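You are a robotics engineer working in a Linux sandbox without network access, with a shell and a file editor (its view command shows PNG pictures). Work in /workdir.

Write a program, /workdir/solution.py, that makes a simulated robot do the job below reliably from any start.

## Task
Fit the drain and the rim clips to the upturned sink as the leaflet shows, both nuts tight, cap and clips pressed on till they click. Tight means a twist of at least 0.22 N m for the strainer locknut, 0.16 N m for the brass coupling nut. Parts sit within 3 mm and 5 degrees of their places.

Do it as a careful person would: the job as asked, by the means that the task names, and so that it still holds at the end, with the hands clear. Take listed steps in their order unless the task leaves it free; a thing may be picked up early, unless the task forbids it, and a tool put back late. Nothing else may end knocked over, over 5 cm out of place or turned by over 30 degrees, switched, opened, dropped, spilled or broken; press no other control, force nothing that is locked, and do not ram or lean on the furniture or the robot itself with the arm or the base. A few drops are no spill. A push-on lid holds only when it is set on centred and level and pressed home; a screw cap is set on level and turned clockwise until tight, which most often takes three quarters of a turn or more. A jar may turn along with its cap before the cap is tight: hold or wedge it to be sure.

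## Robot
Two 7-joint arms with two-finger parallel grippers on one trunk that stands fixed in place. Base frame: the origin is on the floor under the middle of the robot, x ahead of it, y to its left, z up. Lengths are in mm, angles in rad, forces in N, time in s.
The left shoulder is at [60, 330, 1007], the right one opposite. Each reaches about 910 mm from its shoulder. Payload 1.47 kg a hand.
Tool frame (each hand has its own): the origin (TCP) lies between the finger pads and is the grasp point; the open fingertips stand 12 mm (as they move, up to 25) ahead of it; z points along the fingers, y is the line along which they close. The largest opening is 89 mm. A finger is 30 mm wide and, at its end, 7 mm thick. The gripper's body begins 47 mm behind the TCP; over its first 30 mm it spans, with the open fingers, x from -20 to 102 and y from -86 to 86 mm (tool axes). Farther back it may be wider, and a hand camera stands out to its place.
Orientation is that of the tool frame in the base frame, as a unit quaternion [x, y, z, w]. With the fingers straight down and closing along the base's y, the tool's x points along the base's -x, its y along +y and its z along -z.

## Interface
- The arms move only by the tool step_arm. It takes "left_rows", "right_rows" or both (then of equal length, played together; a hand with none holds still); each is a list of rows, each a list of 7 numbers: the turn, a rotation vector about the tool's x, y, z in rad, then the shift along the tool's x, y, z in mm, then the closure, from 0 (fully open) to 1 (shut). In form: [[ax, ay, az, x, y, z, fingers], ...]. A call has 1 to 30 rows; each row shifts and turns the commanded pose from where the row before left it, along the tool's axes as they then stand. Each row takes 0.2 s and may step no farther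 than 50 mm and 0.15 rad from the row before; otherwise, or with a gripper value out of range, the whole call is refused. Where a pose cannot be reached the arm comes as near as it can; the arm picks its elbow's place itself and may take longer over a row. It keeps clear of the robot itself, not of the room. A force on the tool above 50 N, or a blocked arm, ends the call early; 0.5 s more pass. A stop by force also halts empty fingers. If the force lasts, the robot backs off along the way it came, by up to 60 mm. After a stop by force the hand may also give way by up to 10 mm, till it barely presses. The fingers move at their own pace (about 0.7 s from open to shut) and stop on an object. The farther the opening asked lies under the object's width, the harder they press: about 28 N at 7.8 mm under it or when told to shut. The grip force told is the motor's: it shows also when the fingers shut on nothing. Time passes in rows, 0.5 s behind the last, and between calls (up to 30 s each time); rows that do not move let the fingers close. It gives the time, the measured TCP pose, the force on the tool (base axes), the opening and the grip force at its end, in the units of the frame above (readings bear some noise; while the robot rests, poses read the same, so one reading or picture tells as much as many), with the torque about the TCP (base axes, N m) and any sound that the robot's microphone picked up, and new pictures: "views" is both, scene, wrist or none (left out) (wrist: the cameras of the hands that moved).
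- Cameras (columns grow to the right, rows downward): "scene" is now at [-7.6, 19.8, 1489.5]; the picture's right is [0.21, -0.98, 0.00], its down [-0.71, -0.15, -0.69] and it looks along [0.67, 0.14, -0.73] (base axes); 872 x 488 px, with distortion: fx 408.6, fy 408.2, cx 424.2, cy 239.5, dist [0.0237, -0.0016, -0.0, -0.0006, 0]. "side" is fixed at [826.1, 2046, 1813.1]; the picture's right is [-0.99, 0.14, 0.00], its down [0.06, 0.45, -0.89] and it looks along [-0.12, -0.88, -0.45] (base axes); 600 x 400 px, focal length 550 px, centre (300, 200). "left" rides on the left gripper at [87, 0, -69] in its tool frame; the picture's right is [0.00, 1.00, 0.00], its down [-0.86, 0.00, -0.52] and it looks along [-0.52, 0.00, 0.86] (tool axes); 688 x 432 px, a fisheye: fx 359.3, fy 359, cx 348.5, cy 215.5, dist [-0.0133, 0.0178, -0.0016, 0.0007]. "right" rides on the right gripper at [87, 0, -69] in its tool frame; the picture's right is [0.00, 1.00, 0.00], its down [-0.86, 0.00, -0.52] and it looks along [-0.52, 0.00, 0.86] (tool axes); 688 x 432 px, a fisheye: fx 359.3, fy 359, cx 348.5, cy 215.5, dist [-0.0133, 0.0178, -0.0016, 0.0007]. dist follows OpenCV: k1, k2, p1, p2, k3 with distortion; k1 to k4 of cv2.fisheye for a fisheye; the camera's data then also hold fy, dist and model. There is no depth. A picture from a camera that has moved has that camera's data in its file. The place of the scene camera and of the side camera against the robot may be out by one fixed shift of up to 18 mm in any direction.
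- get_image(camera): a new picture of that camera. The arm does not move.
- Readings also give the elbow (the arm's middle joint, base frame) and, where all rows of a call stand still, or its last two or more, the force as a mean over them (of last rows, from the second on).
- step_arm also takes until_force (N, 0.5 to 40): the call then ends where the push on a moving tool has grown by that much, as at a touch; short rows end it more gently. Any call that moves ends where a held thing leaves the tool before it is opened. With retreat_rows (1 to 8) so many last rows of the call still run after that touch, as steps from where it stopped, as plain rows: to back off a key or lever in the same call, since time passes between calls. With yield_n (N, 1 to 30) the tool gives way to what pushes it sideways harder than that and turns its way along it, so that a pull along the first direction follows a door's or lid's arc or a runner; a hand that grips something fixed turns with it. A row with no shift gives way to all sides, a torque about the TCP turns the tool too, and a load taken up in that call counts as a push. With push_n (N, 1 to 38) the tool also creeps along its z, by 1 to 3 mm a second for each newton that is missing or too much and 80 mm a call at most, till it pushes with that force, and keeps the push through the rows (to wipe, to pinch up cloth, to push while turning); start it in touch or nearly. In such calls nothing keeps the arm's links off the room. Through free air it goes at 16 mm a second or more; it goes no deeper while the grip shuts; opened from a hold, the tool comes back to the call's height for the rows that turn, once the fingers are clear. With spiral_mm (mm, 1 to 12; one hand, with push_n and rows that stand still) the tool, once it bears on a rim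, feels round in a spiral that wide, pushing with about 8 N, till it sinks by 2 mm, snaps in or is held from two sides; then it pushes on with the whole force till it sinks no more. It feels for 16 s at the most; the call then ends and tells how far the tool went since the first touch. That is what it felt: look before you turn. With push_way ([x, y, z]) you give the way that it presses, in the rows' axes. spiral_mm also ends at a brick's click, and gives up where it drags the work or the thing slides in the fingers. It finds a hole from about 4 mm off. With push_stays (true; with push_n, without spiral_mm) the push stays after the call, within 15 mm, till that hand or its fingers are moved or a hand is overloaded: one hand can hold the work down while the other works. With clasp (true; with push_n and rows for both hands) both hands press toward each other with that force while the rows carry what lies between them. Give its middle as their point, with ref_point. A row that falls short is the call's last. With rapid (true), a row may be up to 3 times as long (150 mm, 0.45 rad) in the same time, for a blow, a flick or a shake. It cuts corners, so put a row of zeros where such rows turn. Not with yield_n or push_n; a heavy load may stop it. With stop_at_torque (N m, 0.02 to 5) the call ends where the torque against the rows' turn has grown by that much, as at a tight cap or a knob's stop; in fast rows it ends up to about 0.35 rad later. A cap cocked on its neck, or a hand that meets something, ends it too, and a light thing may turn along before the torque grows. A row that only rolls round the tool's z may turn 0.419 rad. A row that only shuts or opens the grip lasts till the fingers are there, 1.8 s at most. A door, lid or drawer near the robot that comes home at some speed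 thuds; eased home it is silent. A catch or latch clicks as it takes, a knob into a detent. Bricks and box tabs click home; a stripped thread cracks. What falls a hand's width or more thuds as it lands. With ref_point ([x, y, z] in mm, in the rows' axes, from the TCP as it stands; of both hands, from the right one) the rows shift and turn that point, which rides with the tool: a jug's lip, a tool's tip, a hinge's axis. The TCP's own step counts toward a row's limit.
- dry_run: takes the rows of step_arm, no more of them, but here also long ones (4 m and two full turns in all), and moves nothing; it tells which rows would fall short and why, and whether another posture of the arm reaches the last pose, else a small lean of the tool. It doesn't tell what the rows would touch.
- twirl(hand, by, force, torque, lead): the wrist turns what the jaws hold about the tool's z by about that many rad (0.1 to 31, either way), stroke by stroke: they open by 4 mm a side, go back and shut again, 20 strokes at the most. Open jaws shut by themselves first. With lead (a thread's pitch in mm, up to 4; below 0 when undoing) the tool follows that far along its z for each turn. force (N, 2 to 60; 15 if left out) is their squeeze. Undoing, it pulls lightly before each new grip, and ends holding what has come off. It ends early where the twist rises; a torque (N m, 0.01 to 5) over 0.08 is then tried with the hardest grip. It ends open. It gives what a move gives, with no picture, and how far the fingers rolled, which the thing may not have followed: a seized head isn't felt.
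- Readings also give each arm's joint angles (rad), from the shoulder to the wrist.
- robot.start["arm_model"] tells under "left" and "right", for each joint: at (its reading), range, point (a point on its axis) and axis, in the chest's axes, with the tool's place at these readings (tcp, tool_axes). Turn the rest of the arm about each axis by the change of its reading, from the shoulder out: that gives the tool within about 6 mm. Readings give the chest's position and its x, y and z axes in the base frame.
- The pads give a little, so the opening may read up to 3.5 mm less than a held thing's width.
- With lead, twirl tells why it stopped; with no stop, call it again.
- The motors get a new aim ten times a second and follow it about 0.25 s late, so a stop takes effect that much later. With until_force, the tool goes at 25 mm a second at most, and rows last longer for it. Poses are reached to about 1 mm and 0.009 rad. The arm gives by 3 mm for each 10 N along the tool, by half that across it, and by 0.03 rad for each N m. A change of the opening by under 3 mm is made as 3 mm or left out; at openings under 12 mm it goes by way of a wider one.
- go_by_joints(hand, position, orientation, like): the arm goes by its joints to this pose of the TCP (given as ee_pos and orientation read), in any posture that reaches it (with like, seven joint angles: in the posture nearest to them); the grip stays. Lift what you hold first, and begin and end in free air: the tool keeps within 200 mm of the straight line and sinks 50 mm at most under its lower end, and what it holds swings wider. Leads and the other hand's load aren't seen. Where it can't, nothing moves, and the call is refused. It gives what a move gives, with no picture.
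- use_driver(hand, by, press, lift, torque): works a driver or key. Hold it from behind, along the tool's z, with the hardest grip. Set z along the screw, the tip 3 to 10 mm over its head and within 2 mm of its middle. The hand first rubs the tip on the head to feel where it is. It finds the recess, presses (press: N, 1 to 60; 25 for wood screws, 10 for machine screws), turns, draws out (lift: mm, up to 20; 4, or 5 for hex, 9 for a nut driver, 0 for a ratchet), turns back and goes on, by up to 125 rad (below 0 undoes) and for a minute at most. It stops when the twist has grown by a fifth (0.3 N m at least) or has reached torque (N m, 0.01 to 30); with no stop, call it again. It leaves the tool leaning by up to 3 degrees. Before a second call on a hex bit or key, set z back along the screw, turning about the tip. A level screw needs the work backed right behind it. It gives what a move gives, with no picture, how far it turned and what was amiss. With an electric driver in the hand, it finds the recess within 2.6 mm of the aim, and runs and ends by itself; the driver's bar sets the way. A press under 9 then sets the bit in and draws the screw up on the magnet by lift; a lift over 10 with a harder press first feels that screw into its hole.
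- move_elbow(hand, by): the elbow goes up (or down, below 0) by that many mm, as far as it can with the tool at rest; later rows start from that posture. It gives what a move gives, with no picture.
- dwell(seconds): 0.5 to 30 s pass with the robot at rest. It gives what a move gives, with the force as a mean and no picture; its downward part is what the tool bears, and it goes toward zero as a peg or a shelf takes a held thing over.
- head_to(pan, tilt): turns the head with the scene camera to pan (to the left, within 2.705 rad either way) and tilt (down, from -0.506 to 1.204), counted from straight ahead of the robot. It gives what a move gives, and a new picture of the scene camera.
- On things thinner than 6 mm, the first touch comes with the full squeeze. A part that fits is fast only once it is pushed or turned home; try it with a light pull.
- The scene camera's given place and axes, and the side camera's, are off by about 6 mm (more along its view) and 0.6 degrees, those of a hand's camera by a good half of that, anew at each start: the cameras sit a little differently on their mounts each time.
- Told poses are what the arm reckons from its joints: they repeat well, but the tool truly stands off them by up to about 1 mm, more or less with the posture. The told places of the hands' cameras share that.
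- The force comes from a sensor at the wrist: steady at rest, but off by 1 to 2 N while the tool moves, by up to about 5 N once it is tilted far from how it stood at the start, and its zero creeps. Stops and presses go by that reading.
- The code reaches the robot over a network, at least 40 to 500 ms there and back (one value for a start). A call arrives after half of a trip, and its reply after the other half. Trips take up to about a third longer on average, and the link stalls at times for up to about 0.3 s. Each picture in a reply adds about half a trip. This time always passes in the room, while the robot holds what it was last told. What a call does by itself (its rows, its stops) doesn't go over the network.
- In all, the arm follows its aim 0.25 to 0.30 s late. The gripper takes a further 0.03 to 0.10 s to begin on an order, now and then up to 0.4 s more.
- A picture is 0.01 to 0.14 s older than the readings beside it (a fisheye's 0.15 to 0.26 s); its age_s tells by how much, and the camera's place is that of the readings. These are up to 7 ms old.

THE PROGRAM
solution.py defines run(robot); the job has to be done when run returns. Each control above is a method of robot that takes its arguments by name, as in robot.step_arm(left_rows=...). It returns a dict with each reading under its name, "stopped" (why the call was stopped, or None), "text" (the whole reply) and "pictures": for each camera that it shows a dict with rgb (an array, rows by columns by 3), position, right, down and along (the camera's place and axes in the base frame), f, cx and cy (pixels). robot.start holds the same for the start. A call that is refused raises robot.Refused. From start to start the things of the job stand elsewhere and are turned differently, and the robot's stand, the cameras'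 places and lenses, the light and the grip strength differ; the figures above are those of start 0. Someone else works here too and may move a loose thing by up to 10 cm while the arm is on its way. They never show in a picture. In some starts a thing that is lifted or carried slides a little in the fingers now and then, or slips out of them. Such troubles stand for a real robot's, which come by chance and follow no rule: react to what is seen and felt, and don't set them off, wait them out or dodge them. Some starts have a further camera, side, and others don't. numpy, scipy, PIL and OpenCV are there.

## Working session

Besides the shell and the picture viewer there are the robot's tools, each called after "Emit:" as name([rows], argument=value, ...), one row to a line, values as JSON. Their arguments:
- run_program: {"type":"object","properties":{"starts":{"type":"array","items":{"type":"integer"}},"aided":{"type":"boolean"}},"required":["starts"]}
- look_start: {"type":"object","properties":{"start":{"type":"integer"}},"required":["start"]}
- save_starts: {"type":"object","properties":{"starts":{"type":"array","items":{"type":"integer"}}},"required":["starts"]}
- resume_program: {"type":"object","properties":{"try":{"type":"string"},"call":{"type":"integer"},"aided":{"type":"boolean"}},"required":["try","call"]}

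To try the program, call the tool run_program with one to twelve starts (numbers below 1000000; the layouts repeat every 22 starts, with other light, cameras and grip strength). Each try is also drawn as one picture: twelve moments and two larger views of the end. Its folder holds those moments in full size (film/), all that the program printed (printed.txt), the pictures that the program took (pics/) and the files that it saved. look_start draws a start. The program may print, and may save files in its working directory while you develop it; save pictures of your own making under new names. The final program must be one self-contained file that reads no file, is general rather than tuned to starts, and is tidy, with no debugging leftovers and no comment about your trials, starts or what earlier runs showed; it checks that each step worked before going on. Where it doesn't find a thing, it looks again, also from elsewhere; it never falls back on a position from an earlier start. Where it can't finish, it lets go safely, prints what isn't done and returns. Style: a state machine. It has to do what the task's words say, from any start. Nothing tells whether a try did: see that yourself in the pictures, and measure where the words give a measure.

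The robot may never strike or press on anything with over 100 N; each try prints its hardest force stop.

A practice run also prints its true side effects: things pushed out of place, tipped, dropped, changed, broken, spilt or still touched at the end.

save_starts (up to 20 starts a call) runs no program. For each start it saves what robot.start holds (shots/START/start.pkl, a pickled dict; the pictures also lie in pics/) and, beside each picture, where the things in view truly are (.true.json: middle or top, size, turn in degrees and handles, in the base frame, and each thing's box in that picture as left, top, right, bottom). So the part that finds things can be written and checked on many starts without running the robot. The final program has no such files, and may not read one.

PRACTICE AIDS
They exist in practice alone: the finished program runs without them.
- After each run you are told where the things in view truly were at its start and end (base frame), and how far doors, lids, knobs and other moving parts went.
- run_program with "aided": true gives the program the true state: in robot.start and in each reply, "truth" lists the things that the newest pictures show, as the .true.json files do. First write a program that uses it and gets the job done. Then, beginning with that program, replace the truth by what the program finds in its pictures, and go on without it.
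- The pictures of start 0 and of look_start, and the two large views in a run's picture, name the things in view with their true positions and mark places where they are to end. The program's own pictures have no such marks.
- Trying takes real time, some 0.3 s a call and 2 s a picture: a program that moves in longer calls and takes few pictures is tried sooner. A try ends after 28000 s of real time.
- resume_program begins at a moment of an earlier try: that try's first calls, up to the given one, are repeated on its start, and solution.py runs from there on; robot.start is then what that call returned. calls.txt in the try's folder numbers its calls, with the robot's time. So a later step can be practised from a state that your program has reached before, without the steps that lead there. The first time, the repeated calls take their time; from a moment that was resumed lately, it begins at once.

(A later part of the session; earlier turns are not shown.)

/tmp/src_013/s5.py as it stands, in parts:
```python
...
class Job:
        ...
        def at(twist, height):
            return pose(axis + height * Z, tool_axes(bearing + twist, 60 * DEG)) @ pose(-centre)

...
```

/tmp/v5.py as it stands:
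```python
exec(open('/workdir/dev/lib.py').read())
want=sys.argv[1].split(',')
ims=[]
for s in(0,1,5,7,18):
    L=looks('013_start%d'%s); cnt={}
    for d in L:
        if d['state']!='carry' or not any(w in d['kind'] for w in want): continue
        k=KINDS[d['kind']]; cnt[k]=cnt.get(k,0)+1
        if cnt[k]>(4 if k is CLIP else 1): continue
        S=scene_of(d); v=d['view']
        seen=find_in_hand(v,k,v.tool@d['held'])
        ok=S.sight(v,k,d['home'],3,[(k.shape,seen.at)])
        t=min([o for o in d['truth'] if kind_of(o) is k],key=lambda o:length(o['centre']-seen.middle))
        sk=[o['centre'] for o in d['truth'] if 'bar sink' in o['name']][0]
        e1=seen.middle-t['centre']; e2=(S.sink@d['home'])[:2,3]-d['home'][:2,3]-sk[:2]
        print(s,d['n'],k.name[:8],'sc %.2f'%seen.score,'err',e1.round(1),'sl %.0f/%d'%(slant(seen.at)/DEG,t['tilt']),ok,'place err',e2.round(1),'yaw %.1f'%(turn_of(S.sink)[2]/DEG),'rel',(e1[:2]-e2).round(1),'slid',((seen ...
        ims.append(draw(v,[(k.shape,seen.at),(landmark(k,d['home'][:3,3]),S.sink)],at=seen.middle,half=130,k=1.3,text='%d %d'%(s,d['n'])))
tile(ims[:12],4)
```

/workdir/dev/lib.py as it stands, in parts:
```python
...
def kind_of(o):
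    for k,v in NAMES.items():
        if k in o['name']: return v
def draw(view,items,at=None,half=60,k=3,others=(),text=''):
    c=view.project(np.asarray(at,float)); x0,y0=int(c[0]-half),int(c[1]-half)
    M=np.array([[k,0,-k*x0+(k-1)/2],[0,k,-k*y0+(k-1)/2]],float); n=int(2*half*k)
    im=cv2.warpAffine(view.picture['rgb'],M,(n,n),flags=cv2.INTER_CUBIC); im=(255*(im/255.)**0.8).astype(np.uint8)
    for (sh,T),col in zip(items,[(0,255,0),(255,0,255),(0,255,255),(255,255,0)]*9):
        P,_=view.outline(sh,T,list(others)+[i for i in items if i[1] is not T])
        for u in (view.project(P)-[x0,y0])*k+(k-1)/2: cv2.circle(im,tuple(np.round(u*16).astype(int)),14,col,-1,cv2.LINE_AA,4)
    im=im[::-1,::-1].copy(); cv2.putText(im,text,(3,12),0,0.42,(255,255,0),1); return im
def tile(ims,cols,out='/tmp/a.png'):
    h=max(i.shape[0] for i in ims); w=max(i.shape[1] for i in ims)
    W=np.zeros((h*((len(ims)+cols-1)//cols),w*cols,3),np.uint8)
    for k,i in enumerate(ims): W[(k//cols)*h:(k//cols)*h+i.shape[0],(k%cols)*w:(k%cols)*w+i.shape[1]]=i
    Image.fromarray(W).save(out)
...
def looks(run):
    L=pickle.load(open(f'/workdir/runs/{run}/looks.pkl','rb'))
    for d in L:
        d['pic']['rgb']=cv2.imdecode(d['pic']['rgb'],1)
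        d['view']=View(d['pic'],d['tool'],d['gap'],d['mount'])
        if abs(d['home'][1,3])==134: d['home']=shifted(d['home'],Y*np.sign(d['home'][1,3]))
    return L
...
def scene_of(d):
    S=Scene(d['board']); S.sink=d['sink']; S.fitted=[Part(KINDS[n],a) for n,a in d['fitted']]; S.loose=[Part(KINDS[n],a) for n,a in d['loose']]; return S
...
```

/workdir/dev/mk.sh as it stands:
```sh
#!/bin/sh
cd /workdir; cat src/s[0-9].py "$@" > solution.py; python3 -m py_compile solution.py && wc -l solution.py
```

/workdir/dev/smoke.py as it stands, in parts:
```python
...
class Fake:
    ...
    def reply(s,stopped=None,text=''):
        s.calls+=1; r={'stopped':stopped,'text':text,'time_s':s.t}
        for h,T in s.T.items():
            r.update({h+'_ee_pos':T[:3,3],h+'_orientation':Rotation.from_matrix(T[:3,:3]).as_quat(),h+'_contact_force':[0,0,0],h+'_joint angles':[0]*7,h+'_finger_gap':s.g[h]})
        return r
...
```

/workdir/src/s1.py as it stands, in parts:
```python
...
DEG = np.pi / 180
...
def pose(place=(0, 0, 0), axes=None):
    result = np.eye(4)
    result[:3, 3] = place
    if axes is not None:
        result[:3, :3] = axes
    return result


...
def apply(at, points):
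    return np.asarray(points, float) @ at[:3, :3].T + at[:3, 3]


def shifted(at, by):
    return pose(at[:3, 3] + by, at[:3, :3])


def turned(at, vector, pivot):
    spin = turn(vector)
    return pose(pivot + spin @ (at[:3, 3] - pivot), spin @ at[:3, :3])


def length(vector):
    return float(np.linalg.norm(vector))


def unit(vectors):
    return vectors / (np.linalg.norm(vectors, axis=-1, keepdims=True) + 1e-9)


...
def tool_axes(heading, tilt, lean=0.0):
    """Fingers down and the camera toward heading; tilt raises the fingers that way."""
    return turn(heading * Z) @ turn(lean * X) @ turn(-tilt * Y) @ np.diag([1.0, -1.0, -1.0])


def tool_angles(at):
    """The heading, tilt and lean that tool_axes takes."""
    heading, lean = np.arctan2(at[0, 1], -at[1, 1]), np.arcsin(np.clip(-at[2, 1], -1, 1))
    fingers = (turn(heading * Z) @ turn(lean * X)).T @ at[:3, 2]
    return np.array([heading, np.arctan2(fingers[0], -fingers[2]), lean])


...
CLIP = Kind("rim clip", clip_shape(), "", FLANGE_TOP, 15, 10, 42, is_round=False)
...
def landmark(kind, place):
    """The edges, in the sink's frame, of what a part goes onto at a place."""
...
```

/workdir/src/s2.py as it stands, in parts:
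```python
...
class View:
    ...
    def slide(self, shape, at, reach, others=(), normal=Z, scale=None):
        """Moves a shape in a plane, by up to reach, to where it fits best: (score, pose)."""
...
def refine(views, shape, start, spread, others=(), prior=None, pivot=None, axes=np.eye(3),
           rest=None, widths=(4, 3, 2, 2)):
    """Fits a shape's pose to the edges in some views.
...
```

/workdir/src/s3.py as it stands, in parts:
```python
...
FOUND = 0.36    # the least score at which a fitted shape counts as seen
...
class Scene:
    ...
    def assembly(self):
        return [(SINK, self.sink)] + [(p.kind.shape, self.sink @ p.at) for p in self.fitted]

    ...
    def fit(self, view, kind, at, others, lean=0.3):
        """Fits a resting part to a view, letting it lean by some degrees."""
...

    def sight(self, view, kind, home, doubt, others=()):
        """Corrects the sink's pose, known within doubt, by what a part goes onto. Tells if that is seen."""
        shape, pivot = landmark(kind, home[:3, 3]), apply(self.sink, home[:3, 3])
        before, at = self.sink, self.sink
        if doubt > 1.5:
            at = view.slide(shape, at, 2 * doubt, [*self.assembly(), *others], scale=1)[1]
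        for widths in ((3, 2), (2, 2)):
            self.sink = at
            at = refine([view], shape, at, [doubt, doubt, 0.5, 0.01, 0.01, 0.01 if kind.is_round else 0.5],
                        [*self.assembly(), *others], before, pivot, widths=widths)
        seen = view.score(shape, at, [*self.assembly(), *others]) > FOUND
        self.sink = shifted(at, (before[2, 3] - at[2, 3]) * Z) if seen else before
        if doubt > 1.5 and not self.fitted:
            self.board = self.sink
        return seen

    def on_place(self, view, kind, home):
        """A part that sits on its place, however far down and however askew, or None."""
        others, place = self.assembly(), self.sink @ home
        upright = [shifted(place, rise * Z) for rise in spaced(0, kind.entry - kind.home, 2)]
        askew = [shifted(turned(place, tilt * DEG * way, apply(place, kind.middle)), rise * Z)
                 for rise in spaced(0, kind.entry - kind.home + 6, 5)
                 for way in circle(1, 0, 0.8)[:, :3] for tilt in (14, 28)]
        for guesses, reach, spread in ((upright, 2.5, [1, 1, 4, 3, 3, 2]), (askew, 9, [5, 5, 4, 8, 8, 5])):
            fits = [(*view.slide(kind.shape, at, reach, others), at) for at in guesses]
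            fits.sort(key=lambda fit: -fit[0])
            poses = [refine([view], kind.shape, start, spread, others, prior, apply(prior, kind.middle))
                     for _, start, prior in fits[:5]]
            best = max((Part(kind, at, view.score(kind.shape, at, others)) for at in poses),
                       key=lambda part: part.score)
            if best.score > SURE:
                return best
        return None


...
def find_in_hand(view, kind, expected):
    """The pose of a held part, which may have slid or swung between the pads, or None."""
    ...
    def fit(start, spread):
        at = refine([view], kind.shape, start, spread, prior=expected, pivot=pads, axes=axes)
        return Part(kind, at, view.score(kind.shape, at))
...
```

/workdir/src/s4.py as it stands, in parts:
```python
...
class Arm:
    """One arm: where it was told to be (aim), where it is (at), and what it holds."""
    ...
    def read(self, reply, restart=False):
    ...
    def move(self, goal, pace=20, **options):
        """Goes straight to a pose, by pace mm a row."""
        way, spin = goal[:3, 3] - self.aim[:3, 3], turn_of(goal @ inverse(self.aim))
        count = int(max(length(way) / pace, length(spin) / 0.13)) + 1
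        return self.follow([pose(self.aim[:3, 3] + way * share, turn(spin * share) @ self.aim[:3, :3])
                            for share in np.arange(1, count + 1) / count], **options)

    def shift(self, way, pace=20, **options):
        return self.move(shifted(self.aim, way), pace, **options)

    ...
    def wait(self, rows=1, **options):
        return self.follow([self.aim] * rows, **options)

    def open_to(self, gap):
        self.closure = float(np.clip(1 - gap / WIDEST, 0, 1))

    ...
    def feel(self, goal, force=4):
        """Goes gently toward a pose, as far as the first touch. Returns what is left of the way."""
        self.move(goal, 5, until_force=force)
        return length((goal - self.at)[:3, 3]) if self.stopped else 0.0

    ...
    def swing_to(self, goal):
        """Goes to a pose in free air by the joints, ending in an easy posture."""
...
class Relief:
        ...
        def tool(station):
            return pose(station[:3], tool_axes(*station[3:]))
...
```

Emit:
run_program(starts=[5], aided=true)

```text
start 5: the program ran to its end; ended at 112 s after 44 calls; force stops 0; side effects: none; picture: runs/015_start5/film.png
truly, at the start (base frame, mm): rubber drain gasket middle [590.0, 395.0, 762.0], turned -90.0 degrees; fiber friction ring middle [590.0, 487.0, 761.0], turned -90.0 degrees; flanged tailpiece washer middle [685.0, 487.0, 766.0], turned -90.0 degrees; chrome tailpiece middle [736.0, -38.0, 789.0], turned 36.0 degrees; strainer locknut middle [685.0, 395.0, 766.0], turned -90.0 degrees; brass coupling nut middle [590.0, -127.0, 760.0], turned -90.0 degrees; pipe dust cap middle [590.0, -35.0, 760.0], turned -90.0 degrees; sink rim clip middle [745.0, 505.0, 759.0], turned 23.0 degrees; sink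 rim clip middle [630.0, 588.0, 759.0], turned 7.0 degrees; sink rim clip middle [627.0, -240.0, 759.0], turned -170.0 degrees; sink rim clip middle [753.0, -93.0, 759.0], turned 128.0 degrees; upturned bar sink middle [710.0, 180.0, 824.0], turned -90.0 degrees; sink kit board middle [710.0, 180.0, 750.0], turned -90.0 degrees
truly, at the end (base frame, mm): rubber drain gasket middle [590.0, 395.0, 762.0], turned -90.0 degrees; fiber friction ring middle [590.0, 487.0, 761.0], turned -90.0 degrees; flanged tailpiece washer middle [685.0, 487.0, 766.0], turned -90.0 degrees; chrome tailpiece middle [736.0, -38.0, 789.0], turned 36.0 degrees; strainer locknut middle [685.0, 395.0, 766.0], turned -90.0 degrees; brass coupling nut middle [590.0, -127.0, 760.0], turned -90.0 degrees; pipe dust cap middle [590.0, -35.0, 760.0], turned -90.0 degrees; sink rim clip middle [745.0, 505.0, 759.0], turned 23.0 degrees; sink rim clip middle [630.0, 588.0, 759.0], turned 7.0 degrees; sink rim clip middle [627.0, -240.0, 759.0], turned -170.0 degrees; sink rim clip middle [753.0, -93.0, 759.0], turned 128.0 degrees; upturned bar sink middle [710.0, 180.0, 824.0], turned -90.0 degrees; sink kit board middle [710.0, 180.0, 750.0], turned -90.0 degrees
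24 45 60
   park miss 0.3 q [-0.49 -0.5   0.62  2.46  0.53  0.62 -0.38]
   pick miss 0.9 q [ 0.61  0.66 -0.33  2.46 -0.19 -1.03  0.24]
   carry miss 0.9 q [ 0.19  0.57  0.43  1.69 -0.75 -0.11  0.44]
   hover miss 0.7 q [ 0.27  0.81  0.47  1.35 -0.72  0.03  0.34]
21 37.7 60
   park miss 0.5 q [-0.49 -0.5   0.62  2.47  0.54  0.62 -0.39]
   pick miss 0.4 q [ 0.49  0.64 -0.14  2.47 -0.04 -1.01  0.1 ]
   carry miss 1.2 q [ 0.7   0.5  -0.03  1.76  0.03 -0.17 -0.01]
   hover miss 0.7 q [ 0.69  0.73 -0.03  1.42  0.03 -0.05 -0.01]
21 30 60
   park miss 0.5 q [-0.49 -0.51  0.62  2.47  0.53  0.61 -0.39]
   pick miss 0.4 q [ 0.5   0.64 -0.15  2.47 -0.04 -1.01  0.11]
   carry miss 0.3 q [ 1.17  0.57 -0.49  1.72  0.52 -0.12 -0.18]
   hover miss 0.4 q [ 1.04  0.8  -0.45  1.38  0.5   0.   -0.13]
24 45 45
   park miss 0.4 q [-0.48 -0.51  0.62  2.47  0.53  0.62 -0.39]
   pick miss 0.5 q [-0.17  0.52  0.62  2.44  0.34 -0.57 -0.53]
   carry miss 1.6 q [ 0.68  0.5  -0.04  1.55  0.33  0.33 -0.39]
   hover miss 0.8 q [ 0.69  0.77 -0.06  1.16  0.29  0.45 -0.33]
21 37.7 45
   park miss 0.5 q [-0.49 -0.51  0.62  2.47  0.53  0.61 -0.39]
   pick miss 0.2 q [ 0.57  0.45 -0.27  2.46 -0.2  -0.56  0.23]
   carry miss 0.6 q [ 0.56  0.49  0.12  1.58 -0.17  0.29  0.14]
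   hover miss 0.8 q [ 0.59  0.76  0.12  1.19 -0.17  0.42  0.12]
21 30 45
   park miss 0.9 q [-0.49 -0.5   0.62  2.46  0.53  0.62 -0.39]
   pick miss 1.1 q [ 0.62  0.46 -0.32  2.46 -0.24 -0.56  0.28]
   carry miss 0.8 q [ 0.9   0.51 -0.26  1.56 -0.07  0.32  0.27]
   hover miss 1.0 q [ 0.8   0.77 -0.19  1.17 -0.01  0.44  0.2 ]
36 37.7 52
   park miss 0.9 q [-0.49 -0.5   0.62  2.47  0.53  0.62 -0.39]
   pick miss 0.5 q [ 0.18  0.36  0.16  2.2   2.53  0.35 -2.79]
   carry miss 0.5 q [ 0.46  0.96  0.81  0.71  2.19 -0.78 -2.73]
   hover miss 58.0 q [ 0.53  1.07  0.88  0.48  2.14 -0.86 -2.84]
   swung miss 1.0 q [ 0.67  0.67 -0.01  1.19 -0.02  0.37  0.03]
   hover miss 0.8 q [ 0.67  0.73 -0.01  1.32 -0.02  0.19  0.03]
6 37.7 52
   park miss 0.5 q [-0.49 -0.5   0.62  2.47  0.53  0.62 -0.39]
   pick miss 0.6 q [-1.97 -0.66  2.41  2.47  0.11 -0.64  0.52]
   carry miss 1.1 q [-2.39 -0.48  3.06  1.68  0.13  0.08 -0.09]
   hover miss 0.5 q [-2.29 -0.74  2.91  1.3   0.4   0.22 -0.26]
```

```bash
cd /workdir && for s in 0 1 7 18; do echo "== $s"; sed -n '/coupling nut fitted/,/cap fitted/p' runs/013_start$s/printed.txt | sed -n '/carry/,$p' | grep -E "feel|press|push|!!|>|fitted|in hand" | cut -c1-130 | head -16; done
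```

```text
== 0
   in hand cap [655.9  99.1 992. ] sl 3 sc 0.83 err [ 0.9  1.1 -4. ] tilt 0 slid [-2.5  0.   4.3] [-0. -3. -0.]
   in hand cap [710.4 129.7 983.8] sl 0 sc 0.81 err [ 1.4  0.7 -4.2] tilt 3 slid [-0.2 -0.1 -0. ] [ 0.  -0.1  0. ]
   feel left 0.0 [700.5 122.9 987.4] f [ 1.6 -1.  -1.1] part [712.  129.6 206.1]
791 press_home
   feel left 8.1 [ 706.9  126.6 1007. ] f [ 1.3 -1.3 -0.5]  
   > 803.2 ['heard: snap'] 
   press 26 4.4 [ -1.3  -1.5 -23.5] [ 707.2  127.  1005.7] clicks 1
cap fitted
== 1
   in hand cap [651.2 101.2 996.2] sl 0 sc 0.78 err [-0.8  0.2 -0.8] tilt 0 slid [-0.   0.   0.1] [-0.  0.  0.]
   in hand cap [707.9 134.2 984.5] sl 0 sc 0.77 err [-0.1  0.2 -0.5] tilt 0 slid [-0.2 -0.   0. ] [ 0. -0.  0.]
   feel left 11.8 [699.1 128.2 997.1] f [ 0.3 -0.7 -0.2] part [708.3 133.  219. ]
   feel left 13.6 [699.9 128.  997.3] f [ 0.4 -0.4 -0.1] part [709.1 132.8 219.2]
   feel left 14.7 [700.8 129.2 998.4] f [ 0.2 -0.4  0.8] part [710.  134.1 220.3]
   feel left 14.6 [700.  129.  998.2] f [-0.1 -0.4 -0.2] part [709.2 133.9 220.1]
   feel left 14.1 [698.5 127.3 997.5] f [ 0.5 -0.4  0.2] part [707.7 132.2 219.4]
   feel left 3.2 [699.7 126.4 987. ] f [ 0.3 -0.3  0.9] part [708.9 131.3 208.9]
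713 press_home
   feel left 9.7 [ 704.3  129.  1007.8] f [ 0.2 -0.2  0.8]  
   > 726.9 ['heard: snap'] 
   press 26 5.2 [ -1.6  -0.2 -32.5] [ 703.8  128.8 1006.7] clicks 1
cap fitted
== 7
   in hand cap [659.7 101.6 997.5] sl 21 sc 0.77 err [ 0.7  0.6 -0.5] tilt 0 slid [1.  0.1 2.3] [ 0.2 20.8  0.2]
   in hand cap [709.6 131.6 986.8] sl 1 sc 0.73 err [ 0.6  0.6 -1.2] tilt 21 slid [-0.1  0.   0.1] [0. 0. 0.]
   feel left 23.7 [ 704.7  129.6 1007. ] f [-0.4 -0.8  1.2] part [709.3 132.  226.1]
   feel left 20.3 [ 705.5  129.3 1007.8] f [-0.4 -0.6  1. ] part [710.1 131.7 226.9]
   feel left 21.1 [ 705.7  129.5 1007.7] f [-0.3 -0.8  0.8] part [710.3 131.9 226.8]
   feel left 20.8 [ 704.   130.4 1007.8] f [0.  0.2 0.7] part [708.6 132.9 227. ]
   feel left 19.7 [ 703.4  129.9 1006.9] f [-0.1 -0.1  0.5] part [708.  132.4 226.1]
   feel left 19.8 [ 703.9  128.1 1006.8] f [-0.1 -0.2  0.8] part [708.5 130.5 225.9]
   feel left 20.3 [ 705.   127.7 1007.3] f [-0.1 -0.1  0.9] part [709.6 130.3 226.5]
   feel left 20.5 [ 706.6  129.4 1007.9] f [-0.1 -0.1  0.6] part [711.3 132.  227.1]
   feel left 20.2 [ 705.6  130.7 1008. ] f [-0.2  0.   1. ] part [710.2 133.1 227.1]
   feel left 21.2 [ 704.9  131.7 1008. ] f [ 0.2 -0.3  1. ] part [709.5 134.1 227.1]
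   feel left 19.5 [ 702.8  131.2 1007.4] f [-0.3 -0.1  0.6] part [707.5 133.8 226.6]
   feel left 19.8 [ 702.2  129.6 1006.4] f [ 0.  -0.1  0.4] part [706.9 132.  225.6]
   feel left 20.3 [ 704.3  128.  1007.1] f [-0.5 -0.2  0.2] part [708.8 130.5 226.2]
   feel left 20.2 [ 704.6  126.9 1007.1] f [-0.4 -0.1  1. ] part [709.1 129.4 226.2]
== 18
   in hand cap [656.2  98.8 993. ] sl 3 sc 0.82 err [ 1.2  0.8 -4. ] tilt 0 slid [-2.9 -0.1  3.5] [ 0.1 -2.8  0.2]
   in hand cap [710.3 130.  985.1] sl 0 sc 0.82 err [ 1.3  1.  -3.9] tilt 3 slid [-0.2  0.  -0.1] [ 0.  -0.1  0. ]
   feel left 0.0 [700.6 124.7 988.2] f [-0.3  0.4  0.8] part [710.9 130.7 206.3]
657 press_home
   feel left 8.2 [ 705.7  126.7 1007.3] f [-0.6  0.   1.8]  
   > 667.7 ['heard: snap'] 
   press 26 4.7 [ -1.9  -1.2 -28. ] [ 706.   127.1 1006.1] clicks 1
cap fitted
```

```bash
cd /workdir && for s in 1 7; do echo "== $s"; sed -n '/cap fitted/,$p' runs/013_start$s/printed.txt | grep -vE "look|survey|study|^ +$" | cut -c1-140 | head -64; done
```

```text
== 1
cap fitted
733 begin
733 plan
733 approach right 26/15/0 w 28 c 1.3 stage
739 grasp
   feel left 0.0 [ 772.9 -108.7  779.5] f [-2.4 -0.4  3.5]  
   shut 28 27.9
750 set_down
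   feel left 2.7 [ 599.6 -193.   780.3] f [ 0.5 -0.1  0.4] part [ 601.7 -200.6    6.3]
759 plan
759 approach right 105/-30/0 w 28 c 1.1 
768 grasp
   feel left 0.0 [ 593.9 -173.1  781. ] f [ 0.2 -0.1  0.1]  
   shut 28 27.9
777 carry
   in hand rim clip [766.1 -35.  802.7] sl 0 sc 0.76 err [ 1.1  1.  -0.3] tilt 0 slid [-0.6  0.6 -0.3] [-0.  -0.3  0.1]
   sight True [710.8 132.1 752. ] -1.2 [[709.0, 131.0, 824.0]]
782 align
   in hand rim clip [766.2  -2.4 791.1] sl 3 sc 0.72 err [ 0.2  1.6 -0.9] tilt 3 slid [-0.1 -0.1  0.2] [-0.1 -0.2  0.1]
   sight True [710.8 132.9 752. ] -1.1 [[709.0, 131.0, 824.0]]
788 insert
   feel left 1.5 [766.2 -25.2 785.5] f [ 0.4 -0.5  0.5] part [768.4  -2.6   4.1]
790 release
794 inspect
   on_place rim clip [768.   -2.7 777.1] sl 0 sc 0.74 err [0.  1.3 0.1] tilt 0
798 press_home
   feel left 8.5 [765.5  -5.2 827.4] f [0.1 0.  0.5]  
   > 812.4 ['heard: snap'] 
   press 26 5.5 [ -4.7  -1.5 -28. ] [764.9  -5.6 826.1] clicks 2
815 inspect
   on_place rim clip [768.3  -2.3 776.1] sl 1 sc 0.77 err [-0.7  0.7  0.1] tilt 0
rim clip fitted
820 begin
820 plan
820 approach right -35/0/0 w 28 c 0.9 stage
828 grasp
   feel left 0.0 [ 755.2 -212.6  777.2] f [-0.1 -0.1  0.3]  
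   shut 28 27.9
838 set_down
   feel left 3.2 [ 586.7 -181.6  777.8] f [-0.3 -0.2  0.4] part [ 574.3 -184.8    6.8]
847 plan
847 approach right 15/-30/0 w 28 c 0.0 
850 grasp
   feel left 0.0 [ 601.9 -177.7  781.2] f [0.1 0.3 0.2]  
   shut 28 27.9
857 carry
   in hand rim clip [647.3 -31.5 800. ] sl 1 sc 0.77 err [-0.7  2.5 -4. ] tilt 0 slid [-2.9 -0.2  2.5] [-0.1 -1.5  0.3]
   sight True [710.5 131.  752. ] -1.0 [[709.0, 132.0, 824.0]]
864 align
   in hand rim clip [648.1  -2.5 790.7] sl 0 sc 0.74 err [ 0.1  2.5 -4.3] tilt 1 slid [-0.3  0.1  0.3] [-0.  0.  0.]
   sight True [710.8 130.9 752. ] -1.1 [[709.0, 132.0, 824.0]]
870 insert
   feel left 0.0 [648.1 -25.3 784.7] f [0.1 1.3 0.7] part [648.5  -1.5   0.5]
874 release
878 inspect
   on_place rim clip [648.8  -2.9 778.2] sl 0 sc 0.76 err [-0.2  0.1  1.2] tilt 0
881 press_home
   feel left 7.3 [646.   -5.2 827.3] f [ 0.3 -0.6  0.2]  
   > 893.9 ['heard: snap'] 
   press 26 5.4 [ -3.6  -0.7 -19. ] [645.9  -5.1 826.3] clicks 3
896 inspect
   on_place rim clip [648.8  -2.7 777.7] sl 0 sc 0.74 err [-0.2  0.3  1.7] tilt 0
rim clip fitted
901 begin
== 7
cap fitted
814 begin
814 plan
814 approach right 90/60/0 w 28 c 0.8 
820 grasp
   feel left 0.0 [ 685.  -200.4  780.8] f [ 0.  -0.3  0.1]  
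   shut 28 28.0
826 carry
   in hand rim clip [769.  -32.5 800.4] sl 3 sc 0.81 err [ 0.   0.5 -3.6] tilt 3 slid [-2.1  0.2  2.4] [-0.4 -1.6  0. ]
   sight True [708.3 130.1 752. ] 0.2 [[709.0, 132.0, 824.0]]
830 align
   in hand rim clip [766.9  -3.8 792.5] sl 6 sc 0.83 err [-0.1  1.2 -3.5] tilt 6 slid [-0.1  0.  -0. ] [-0.1  0.1  0.1]
   sight True [708.2 130.9 752. ] 0.2 [[709.0, 132.0, 824.0]]
834 insert
   feel left 0.0 [765.9 -28.  784.6] f [0.5 0.  0. ] part [769.2  -3.2   1.6]
837 release
841 inspect
   on_place rim clip [768.1  -3.9 777.7] sl 0 sc 0.79 err [0.1 0.1 0.7] tilt 0
843 press_home
   feel left 7.4 [765.5  -7.3 826.7] f [-0.1  0.   0.8]  
   > 855.0 ['heard: snap'] 
   press 26 4.8 [ -4.4  -2.1 -28. ] [765.6  -7.5 825. ] clicks 2
857 inspect
   on_place rim clip [768.3  -4.  776.8] sl 0 sc 0.78 err [ 0.3 -1.   0.8] tilt 0
rim clip fitted
861 begin
861 plan
861 approach right 167/-30/0 w 28 c 3.3 
868 grasp
   feel left 0.0 [ 743.7 -211.9  780.7] f [0.  0.1 0.1]  
   shut 28 28.0
875 carry
   in hand rim clip [647.8 -33.9 798.3] sl 2 sc 0.85 err [-0.2  1.1 -4.7] tilt 0 slid [-3.5 -0.1  3.2] [-0.7 -1.3 -0.2]
   sight True [707.5 130.7 752. ] 0.3 [[708.0, 132.0, 824.0]]
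881 align
   in hand rim clip [647.3  -3.6 790.4] sl 0 sc 0.75 err [-0.7  1.4 -4.6] tilt 1 slid [-0.  -0.1 -0. ] [-0.1  0.2  0. ]
   sight True [707.7 131.5 752. ] 0.2 [[708.0, 132.0, 824.0]]
885 insert
   feel left 6.0 [648.6 -26.5 793.4] f [-0.4 -0.2 -0.3] part [648.2  -2.9   8.2]
888 release
892 inspect
   on_place rim clip [648.5  -3.7 776.4] sl 0 sc 0.79 err [-0.5  0.3 -0.6] tilt 0
895 press_home
   feel left 9.8 [646.6  -7.4 826.6] f [-0.3  0.   0.2]  
   press 26 4.6 [ -3.5  -3.9 -23.5] [646.2  -7.5 826.4] clicks 2
   > 908.3 ['heard: snap'] 
   push 38 [-1.5 -1.6 -9.8] [645.8  -7.3 824.8] f [-5.9 -4.1 39.1] gap 0.0 clicks 3
909 inspect
!! rim clip, inspect: the arm fell short
913 recover
915 inspect
   on_place rim clip [648.5  -3.4 777.1] sl 0 sc 0.77 err [ 0.5 -0.4  1.1] tilt 0
rim clip fitted
917 begin
917 search
927 plan
927 approach left 155/-30/0 w 28 c 2.4 
944 grasp
   feel left 0.0 [688.1 566.9 781.2] f [ 0.9 -0.1 -1.3]  
!! rim clip, grasp: the fingers did not get hold of it
956 recover
958 plan
958 approach left 155/-30/0 w 28 c 2.4 
!! rim clip, approach: it is not where it was seen
```

```bash
cd /workdir && cat > dev/e10.py <<'EOF'

np.set_printoptions(precision=2, suppress=True, linewidth=220)
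def run(robot):
    a = Arm(robot, 'left'); r = Arm(robot, 'right')
    r.swing_to(pose([510, -300, 1022], tool_axes(0, 30 * DEG)))
    def say(tag):
        print(tag, 'at', a.at[:3, 3], 'aim', a.aim[:3, 3], 'f', a.force, 'gap', a.gap, a.stopped, [r for r in a.reply['text'].splitlines() if not r.startswith(('left_', 'right_', 'chest', 'head', 'time', 'right j', 'left j'))], [k for k in a.reply if not k.startswith(('left_', 'right_'))] if tag == 'up' else '')
    g = pose([710, 130, 940], tool_axes(-17 * DEG, 0))
    a.swing_to(shifted(g, [-100, 30, 60])); a.move(g); say('g')
    a.shift(60 * Z); say('up'); a.aim = a.at
    a.move(g); say('g')
    p = pose([680, 200, 890], tool_axes(-12 * DEG, 0))
    a.open_to(54); a.move(shifted(p, 50 * Z)); say('gap')
    a.move(shifted(p, -10 * X + -20 * Y + 50 * Z)); p = pose([640, 130, 890], tool_axes(-19 * DEG, 0)); a.move(shifted(p, 50 * Z)); a.move(p); say('p')
    for way in (-Z, np.array([-0.25, 0.08, -1])):
        a.feel(shifted(p, -25 * Z)); say('felt')
        a.wait(8, push_n=25, push_way=(unit(way) @ a.aim[:3, :3]).tolist()); say('pushed')
        a.wait(2); say('wait')
        a.aim = a.at; a.shift(40 * Z); say('lifted'); a.aim = a.at; a.move(p)
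    a.shift(50 * Z)
EOF
dev/mk.sh dev/e10.py
```

```text
1740 solution.py
```

Emit:
run_program(starts=[0], aided=true)

```text
start 0: the program ran to its end; ended at 39 s after 20 calls; force stops 0; side effects: none; picture: runs/016_start0/film.png
truly, at the start (base frame, mm): rubber drain gasket middle [590.0, 345.0, 762.0], turned -90.0 degrees; fiber friction ring middle [590.0, 437.0, 761.0], turned -90.0 degrees; flanged tailpiece washer middle [685.0, 437.0, 766.0], turned -90.0 degrees; chrome tailpiece middle [764.0, -78.0, 789.0], turned -62.0 degrees; strainer locknut middle [685.0, 345.0, 766.0], turned -90.0 degrees; brass coupling nut middle [590.0, -177.0, 760.0], turned -90.0 degrees; pipe dust cap middle [590.0, -85.0, 760.0], turned -90.0 degrees; sink rim clip middle [779.0, 425.0, 759.0], turned -31.0 degrees; sink rim clip middle [570.0, 562.0, 759.0], turned 90.0 degrees; sink rim clip middle [705.0, -292.0, 759.0], turned -113.0 degrees; sink rim clip middle [765.0, -134.0, 759.0], turned 110.0 degrees; upturned bar sink middle [710.0, 130.0, 824.0], turned -90.0 degrees; sink kit board middle [710.0, 130.0, 750.0], turned -90.0 degrees
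truly, at the end (base frame, mm): rubber drain gasket middle [590.0, 345.0, 762.0], turned -90.0 degrees; fiber friction ring middle [590.0, 437.0, 761.0], turned -90.0 degrees; flanged tailpiece washer middle [685.0, 437.0, 766.0], turned -90.0 degrees; chrome tailpiece middle [764.0, -78.0, 789.0], turned -62.0 degrees; strainer locknut middle [685.0, 345.0, 766.0], turned -90.0 degrees; brass coupling nut middle [590.0, -177.0, 760.0], turned -90.0 degrees; pipe dust cap middle [590.0, -85.0, 760.0], turned -90.0 degrees; sink rim clip middle [779.0, 425.0, 759.0], turned -31.0 degrees; sink rim clip middle [570.0, 562.0, 759.0], turned 90.0 degrees; sink rim clip middle [705.0, -292.0, 759.0], turned -113.0 degrees; sink rim clip middle [765.0, -135.0, 759.0], turned 110.0 degrees; upturned bar sink middle [710.0, 130.0, 824.0], turned -90.0 degrees; sink kit board middle [710.0, 130.0, 750.0], turned -90.0 degrees; sink leaflet middle [1008.0, 103.0, 873.0], turned -92.0 degrees
g at [709.9 130.1 939.7] aim [710. 130. 940.] f [-0.1 -0.1 -0.1] gap 88.8 None [] 
up at [709.6 130.1 999.2] aim [ 710.  130. 1000.] f [ 0.  -0.1 -0.4] gap 88.8 None [] ['stopped', 'text', 'time_s', "left joints allow a turn about the tool's z of", 'chest position', 'chest axes', 'head pan, tilt', 'truth', 'pictures']
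g at [710.  130.5 940.7] aim [710. 130. 940.] f [ 0.  -0.1 -0.3] gap 88.8 None [] 
gap at [680.  200.6 941.5] aim [680. 200. 940.] f [-0.1  0.  -0.3] gap 54.1 None [] 
p at [639.9 131.1 890.2] aim [640. 130. 890.] f [-0.4 -0.2 -0.1] gap 54.1 None [] 
felt at [640.5 130.6 874.2] aim [640.5 130.6 874.2] f [-0.4  0.1  0.6] gap 54.1 stopped in row 6 (left hand): the force on the tool changed by as much as was asked; the commanded pose now lies on the row's line, as far along as the tool got ["stopped in row 6 (left hand): the force on the tool changed by as much as was asked; the commanded pose now lies on the row's line, as far along as the tool got"] 
pushed at [641.4 128.5 873.8] aim [640.5 130.6 874.2] f [-8.5  1.  25.3] gap 52.8 None [] 
wait at [641.4 128.5 873.8] aim [640.5 130.6 874.2] f [-8.4  1.1 25.3] gap 52.8 None [] 
lifted at [640.  131.2 895. ] aim [641.4 128.5 913.8] f [-0.3  0.  -0.3] gap 54.5 None [] 
felt at [640.6 129.8 874.3] aim [640.6 129.8 874.3] f [-0.3  0.1  0.4] gap 54.5 stopped in row 6 (left hand): the force on the tool changed by as much as was asked; the commanded pose now lies on the row's line, as far along as the tool got ["stopped in row 6 (left hand): the force on the tool changed by as much as was asked; the commanded pose now lies on the row's line, as far along as the tool got"] 
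pushed at [640.3 129.3 874.5] aim [640.6 129.8 874.3] f [-2.7  0.5 27.4] gap 52.8 None [] 
wait at [640.3 129.3 874.5] aim [640.6 129.8 874.3] f [-2.6  0.4 27.5] gap 52.8 None [] 
lifted at [635.3 132.  879.7] aim [635.3 132.  879.7] f [-0.3 -0.2 -0.1] gap 54.5 stopped in row 3 (left hand): the held thing left the tool; the commanded pose is now the measured one ['stopped in row 3 (left hand): the held thing left the tool; the commanded pose is now the measured one']
```

```bash
cd /workdir && python3 - <<'EOF'
import re
p='src/s3.py'; s=open(p).read()
old=s[s.index('    def sight(self'):s.index('    def on_place(')]
new='''    def sight(self, view, kind, home, doubt, others=()):
        """Corrects the sink's pose, known within doubt, by what a part goes onto. Tells if that is seen."""
        shape, before = landmark(kind, home[:3, 3]), self.sink
        pivot, spread = apply(before, home[:3, 3]), [doubt, doubt, 0.5, 0.01, 0.01, 0.01]
        starts, fits = [before], []
        if doubt > 1.5:
            yaws, spread[5] = ([0], 0.01) if kind.is_round else (np.arange(-2, 2.1, 0.5), 1.5)
            starts = [view.slide(shape, turned(before, yaw * DEG * Z, pivot), 2 * doubt,
                                 [*self.assembly(), *others], scale=1)[1] for yaw in yaws]
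        for at in starts:
            for widths in ((3, 2), (2, 2)):
                self.sink = at
                at = refine([view], shape, at, spread, [*self.assembly(), *others], before, pivot, widths=widths)
            fits.append((view.score(shape, at, [*self.assembly(), *others]), at))
        score, at = max(fits, key=lambda fit: fit[0])
        self.sink = shifted(at, (before[2, 3] - at[2, 3]) * Z) if score > FOUND else before
        if doubt > 1.5 and not self.fitted:
            self.board = self.sink
        return score > FOUND

'''
open(p,'w').write(s.replace(old,new))
EOF
python3 /tmp/v5.py clip
```

```text
0 43 rim clip sc 0.84 err [ 0.1 -0.1  0.5] sl 6/6 True place err [-1.  -0.3] yaw -0.0 rel [1.1 0.1] slid [-0.1 -0.  -0.5]
0 49 rim clip sc 0.79 err [ 0.2 -0.2  0.1] sl 0/0 True place err [-0.  0.] yaw 0.1 rel [ 0.3 -0.3] slid [-0.2 -0.  -0.5]
0 60 rim clip sc 0.80 err [0.5 0.2 0.5] sl 9/9 True place err [ 0.4 -0.1] yaw 0.0 rel [0.  0.3] slid [-0.1 -0.1 -0.5]
0 70 rim clip sc 0.81 err [-0.3 -0.6  0.8] sl 9/10 True place err [-0.1  0.5] yaw 0.2 rel [-0.2 -1.1] slid [-0.   0.1 -0.9]
1 43 rim clip sc 0.79 err [0.7 0.7 0.3] sl 0/0 True place err [-0.9  0.8] yaw -0.1 rel [ 1.6 -0.1] slid [-0.5  0.1 -0.7]
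1 49 rim clip sc 0.78 err [-0.3  1.2 -0.1] sl 0/0 True place err [-0.6  0.8] yaw 0.1 rel [0.3 0.4] slid [-0.4  0.3 -0.5]
1 56 rim clip sc 0.81 err [ 0.  -0.3 -1. ] sl 12/12 True place err [0.9 0.2] yaw -0.1 rel [-0.9 -0.6] slid [ 0.1 -0.1 -0.1]
1 61 rim clip sc 0.81 err [-0.2  0.7 -0.4] sl 1/1 True place err [-0.   0.7] yaw 0.0 rel [-0.2  0. ] slid [-0.1  0.1 -0.3]
7 47 rim clip sc 0.81 err [-0.1 -0.6 -0. ] sl 3/3 True place err [-0.3 -0.7] yaw 0.2 rel [0.1 0.1] slid [ 0.2  0.3 -0.2]
7 52 rim clip sc 0.86 err [-0.  -0.3  0.2] sl 0/0 True place err [ 0.5 -0.7] yaw -0.0 rel [-0.5  0.4] slid [-0.2  0.1 -0.4]
7 61 rim clip sc 0.81 err [-1.2  1.   0.5] sl 8/8 True place err [-0.9  0.2] yaw -0.0 rel [-0.3  0.7] slid [-0.1 -0.1  0.3]
7 67 rim clip sc 0.85 err [-1.2  0.7  0.4] sl 0/0 True place err [0.2 1. ] yaw -0.1 rel [-1.3 -0.4] slid [-0.1 -0.1  0.5]
18 43 rim clip sc 0.80 err [-0.4 -0.3  0.1] sl 6/6 True place err [-0.4 -0.7] yaw -0.2 rel [0.  0.4] slid [-0.7 -0.1 -0.1]
18 48 rim clip sc 0.68 err [-0.1 -1.7  4. ] sl 1/3 True place err [-1.1  0.4] yaw -0.2 rel [ 1.1 -2. ] slid [ 1.  -0.2  1. ]
18 54 rim clip sc 0.85 err [ 0.1  0.7 -0.7] sl 9/9 True place err [0.6 1. ] yaw -0.3 rel [-0.5 -0.3] slid [ 0.1  0.1 -0.8]
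18 59 rim clip sc 0.82 err [ 0.6  0.5 -0.7] sl 9/9 True place err [0.4 2.7] yaw 0.6 rel [ 0.2 -2.2] slid [ 0.2 -0.4 -0.6]
```

```bash
cd /workdir && cat > /tmp/v13.py <<'EOF'
exec(open('/workdir/dev/lib.py').read())
L=looks('013_start18'); ims=[]
for n in (48,59):
    d=L[n]; k=CLIP; S=scene_of(d); v=d['view']
    seen=find_in_hand(v,k,v.tool@d['held']); S.sight(v,k,d['home'],3,[(k.shape,seen.at)])
    t=min([o for o in d['truth'] if kind_of(o) is k],key=lambda o:length(o['centre']-seen.middle)); print(t, seen.middle, apply(v.tool@d['held'],k.middle), v.gap, tool_angles(v.tool)/DEG)
    ims.append(draw(v,[(k.shape,seen.at),(landmark(k,d['home'][:3,3]),S.sink)],at=seen.middle,half=110,k=2.4,text='%d'%n))
tile(ims,2)
EOF
python3 /tmp/v13.py; grep -n -B12 -A12 "look 48 " runs/013_start18/printed.txt | cut -c1-150
```

```text
{'name': 'sink rim clip', 'centre': [648.0, -33.0, 801.0], 'size': [14.0, 28.0, 42.0], 'yaw': -90.0, 'tilt': 3, 'foot_top_z': [780.0, 823.0]} [647.93 -34.66 805.01] [648.15 -36.04 804.66] 27.9 [89.92 59.73 -0.14]
{'name': 'sink rim clip', 'centre': [767.0, 297.0, 808.0], 'size': [14.0, 28.0, 42.0], 'yaw': 90.0, 'tilt': 9, 'foot_top_z': [785.0, 831.0]} [767.6  297.5  807.25] [767.32 297.05 806.73] 27.9 [-89.9   60.37   9.04]
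287-   look 46 r [765.7 -53.4 829.7] 90/60/-3
288-   on_place rim clip [768.9  -5.4 776.8] sl 1 sc 0.79 err [-0.1 -0.4  0.8] tilt 0
289-rim clip fitted
290-740 begin
291-740 plan
292-740 approach right 3/0/0 w 28 c 1.3 stage
293-   look 47 r [ 527.8 -209.5  837.4] 3/0/0
294-   study rim clip [ 537.2 -210.1  756.5] sl 72 sc 0.60 err [2.2 0.9 4.5] tilt 74
295-748 grasp
296-   feel left 0.0 [ 537.4 -209.7  782.6] f [-0.4 -0.2  1.3]  
297-   shut 28 27.9
298-756 carry
299:   look 48 r [648.1 -60.7 812.9] 90/60/0
300-   in hand rim clip [648.1 -34.5 805.1] sl 1 sc 0.62 err [ 0.1 -1.5  4.1] tilt 3 slid [ 1.4 -0.1  1. ] [ 0.  -0.5  0.1]
301-   sight True [709.4 129.5 752. ] -0.2 [[710.0, 130.0, 824.0]]
302-762 align
303-   look 49 r [648.1 -30.3 800.4] 90/60/0
304-   in hand rim clip [648.   -3.9 792.2] sl 1 sc 0.63 err [-0.  -0.9  3.2] tilt 3 slid [-0.4 -0.1  0.4] [-0.  -0.4 -0.1]
305-   sight True [709.1 130.  752. ] -0.1 [[710.0, 130.0, 824.0]]
306-767 insert
307-   feel left 17.8 [648.9 -30.8 798.4] f [-0.7  0.2  0.3] part [648.8  -4.4  17.6]
308-   feel left 18.2 [649.1 -28.8 799. ] f [-0.6  0.1  0.7] part [648.9  -2.4  18.3]
309-   feel left 7.5 [649.2 -31.  789. ] f [-0.5 -0.1  1.5] part [649.   -4.5   8.3]
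310-777 release
311-781 inspect
```

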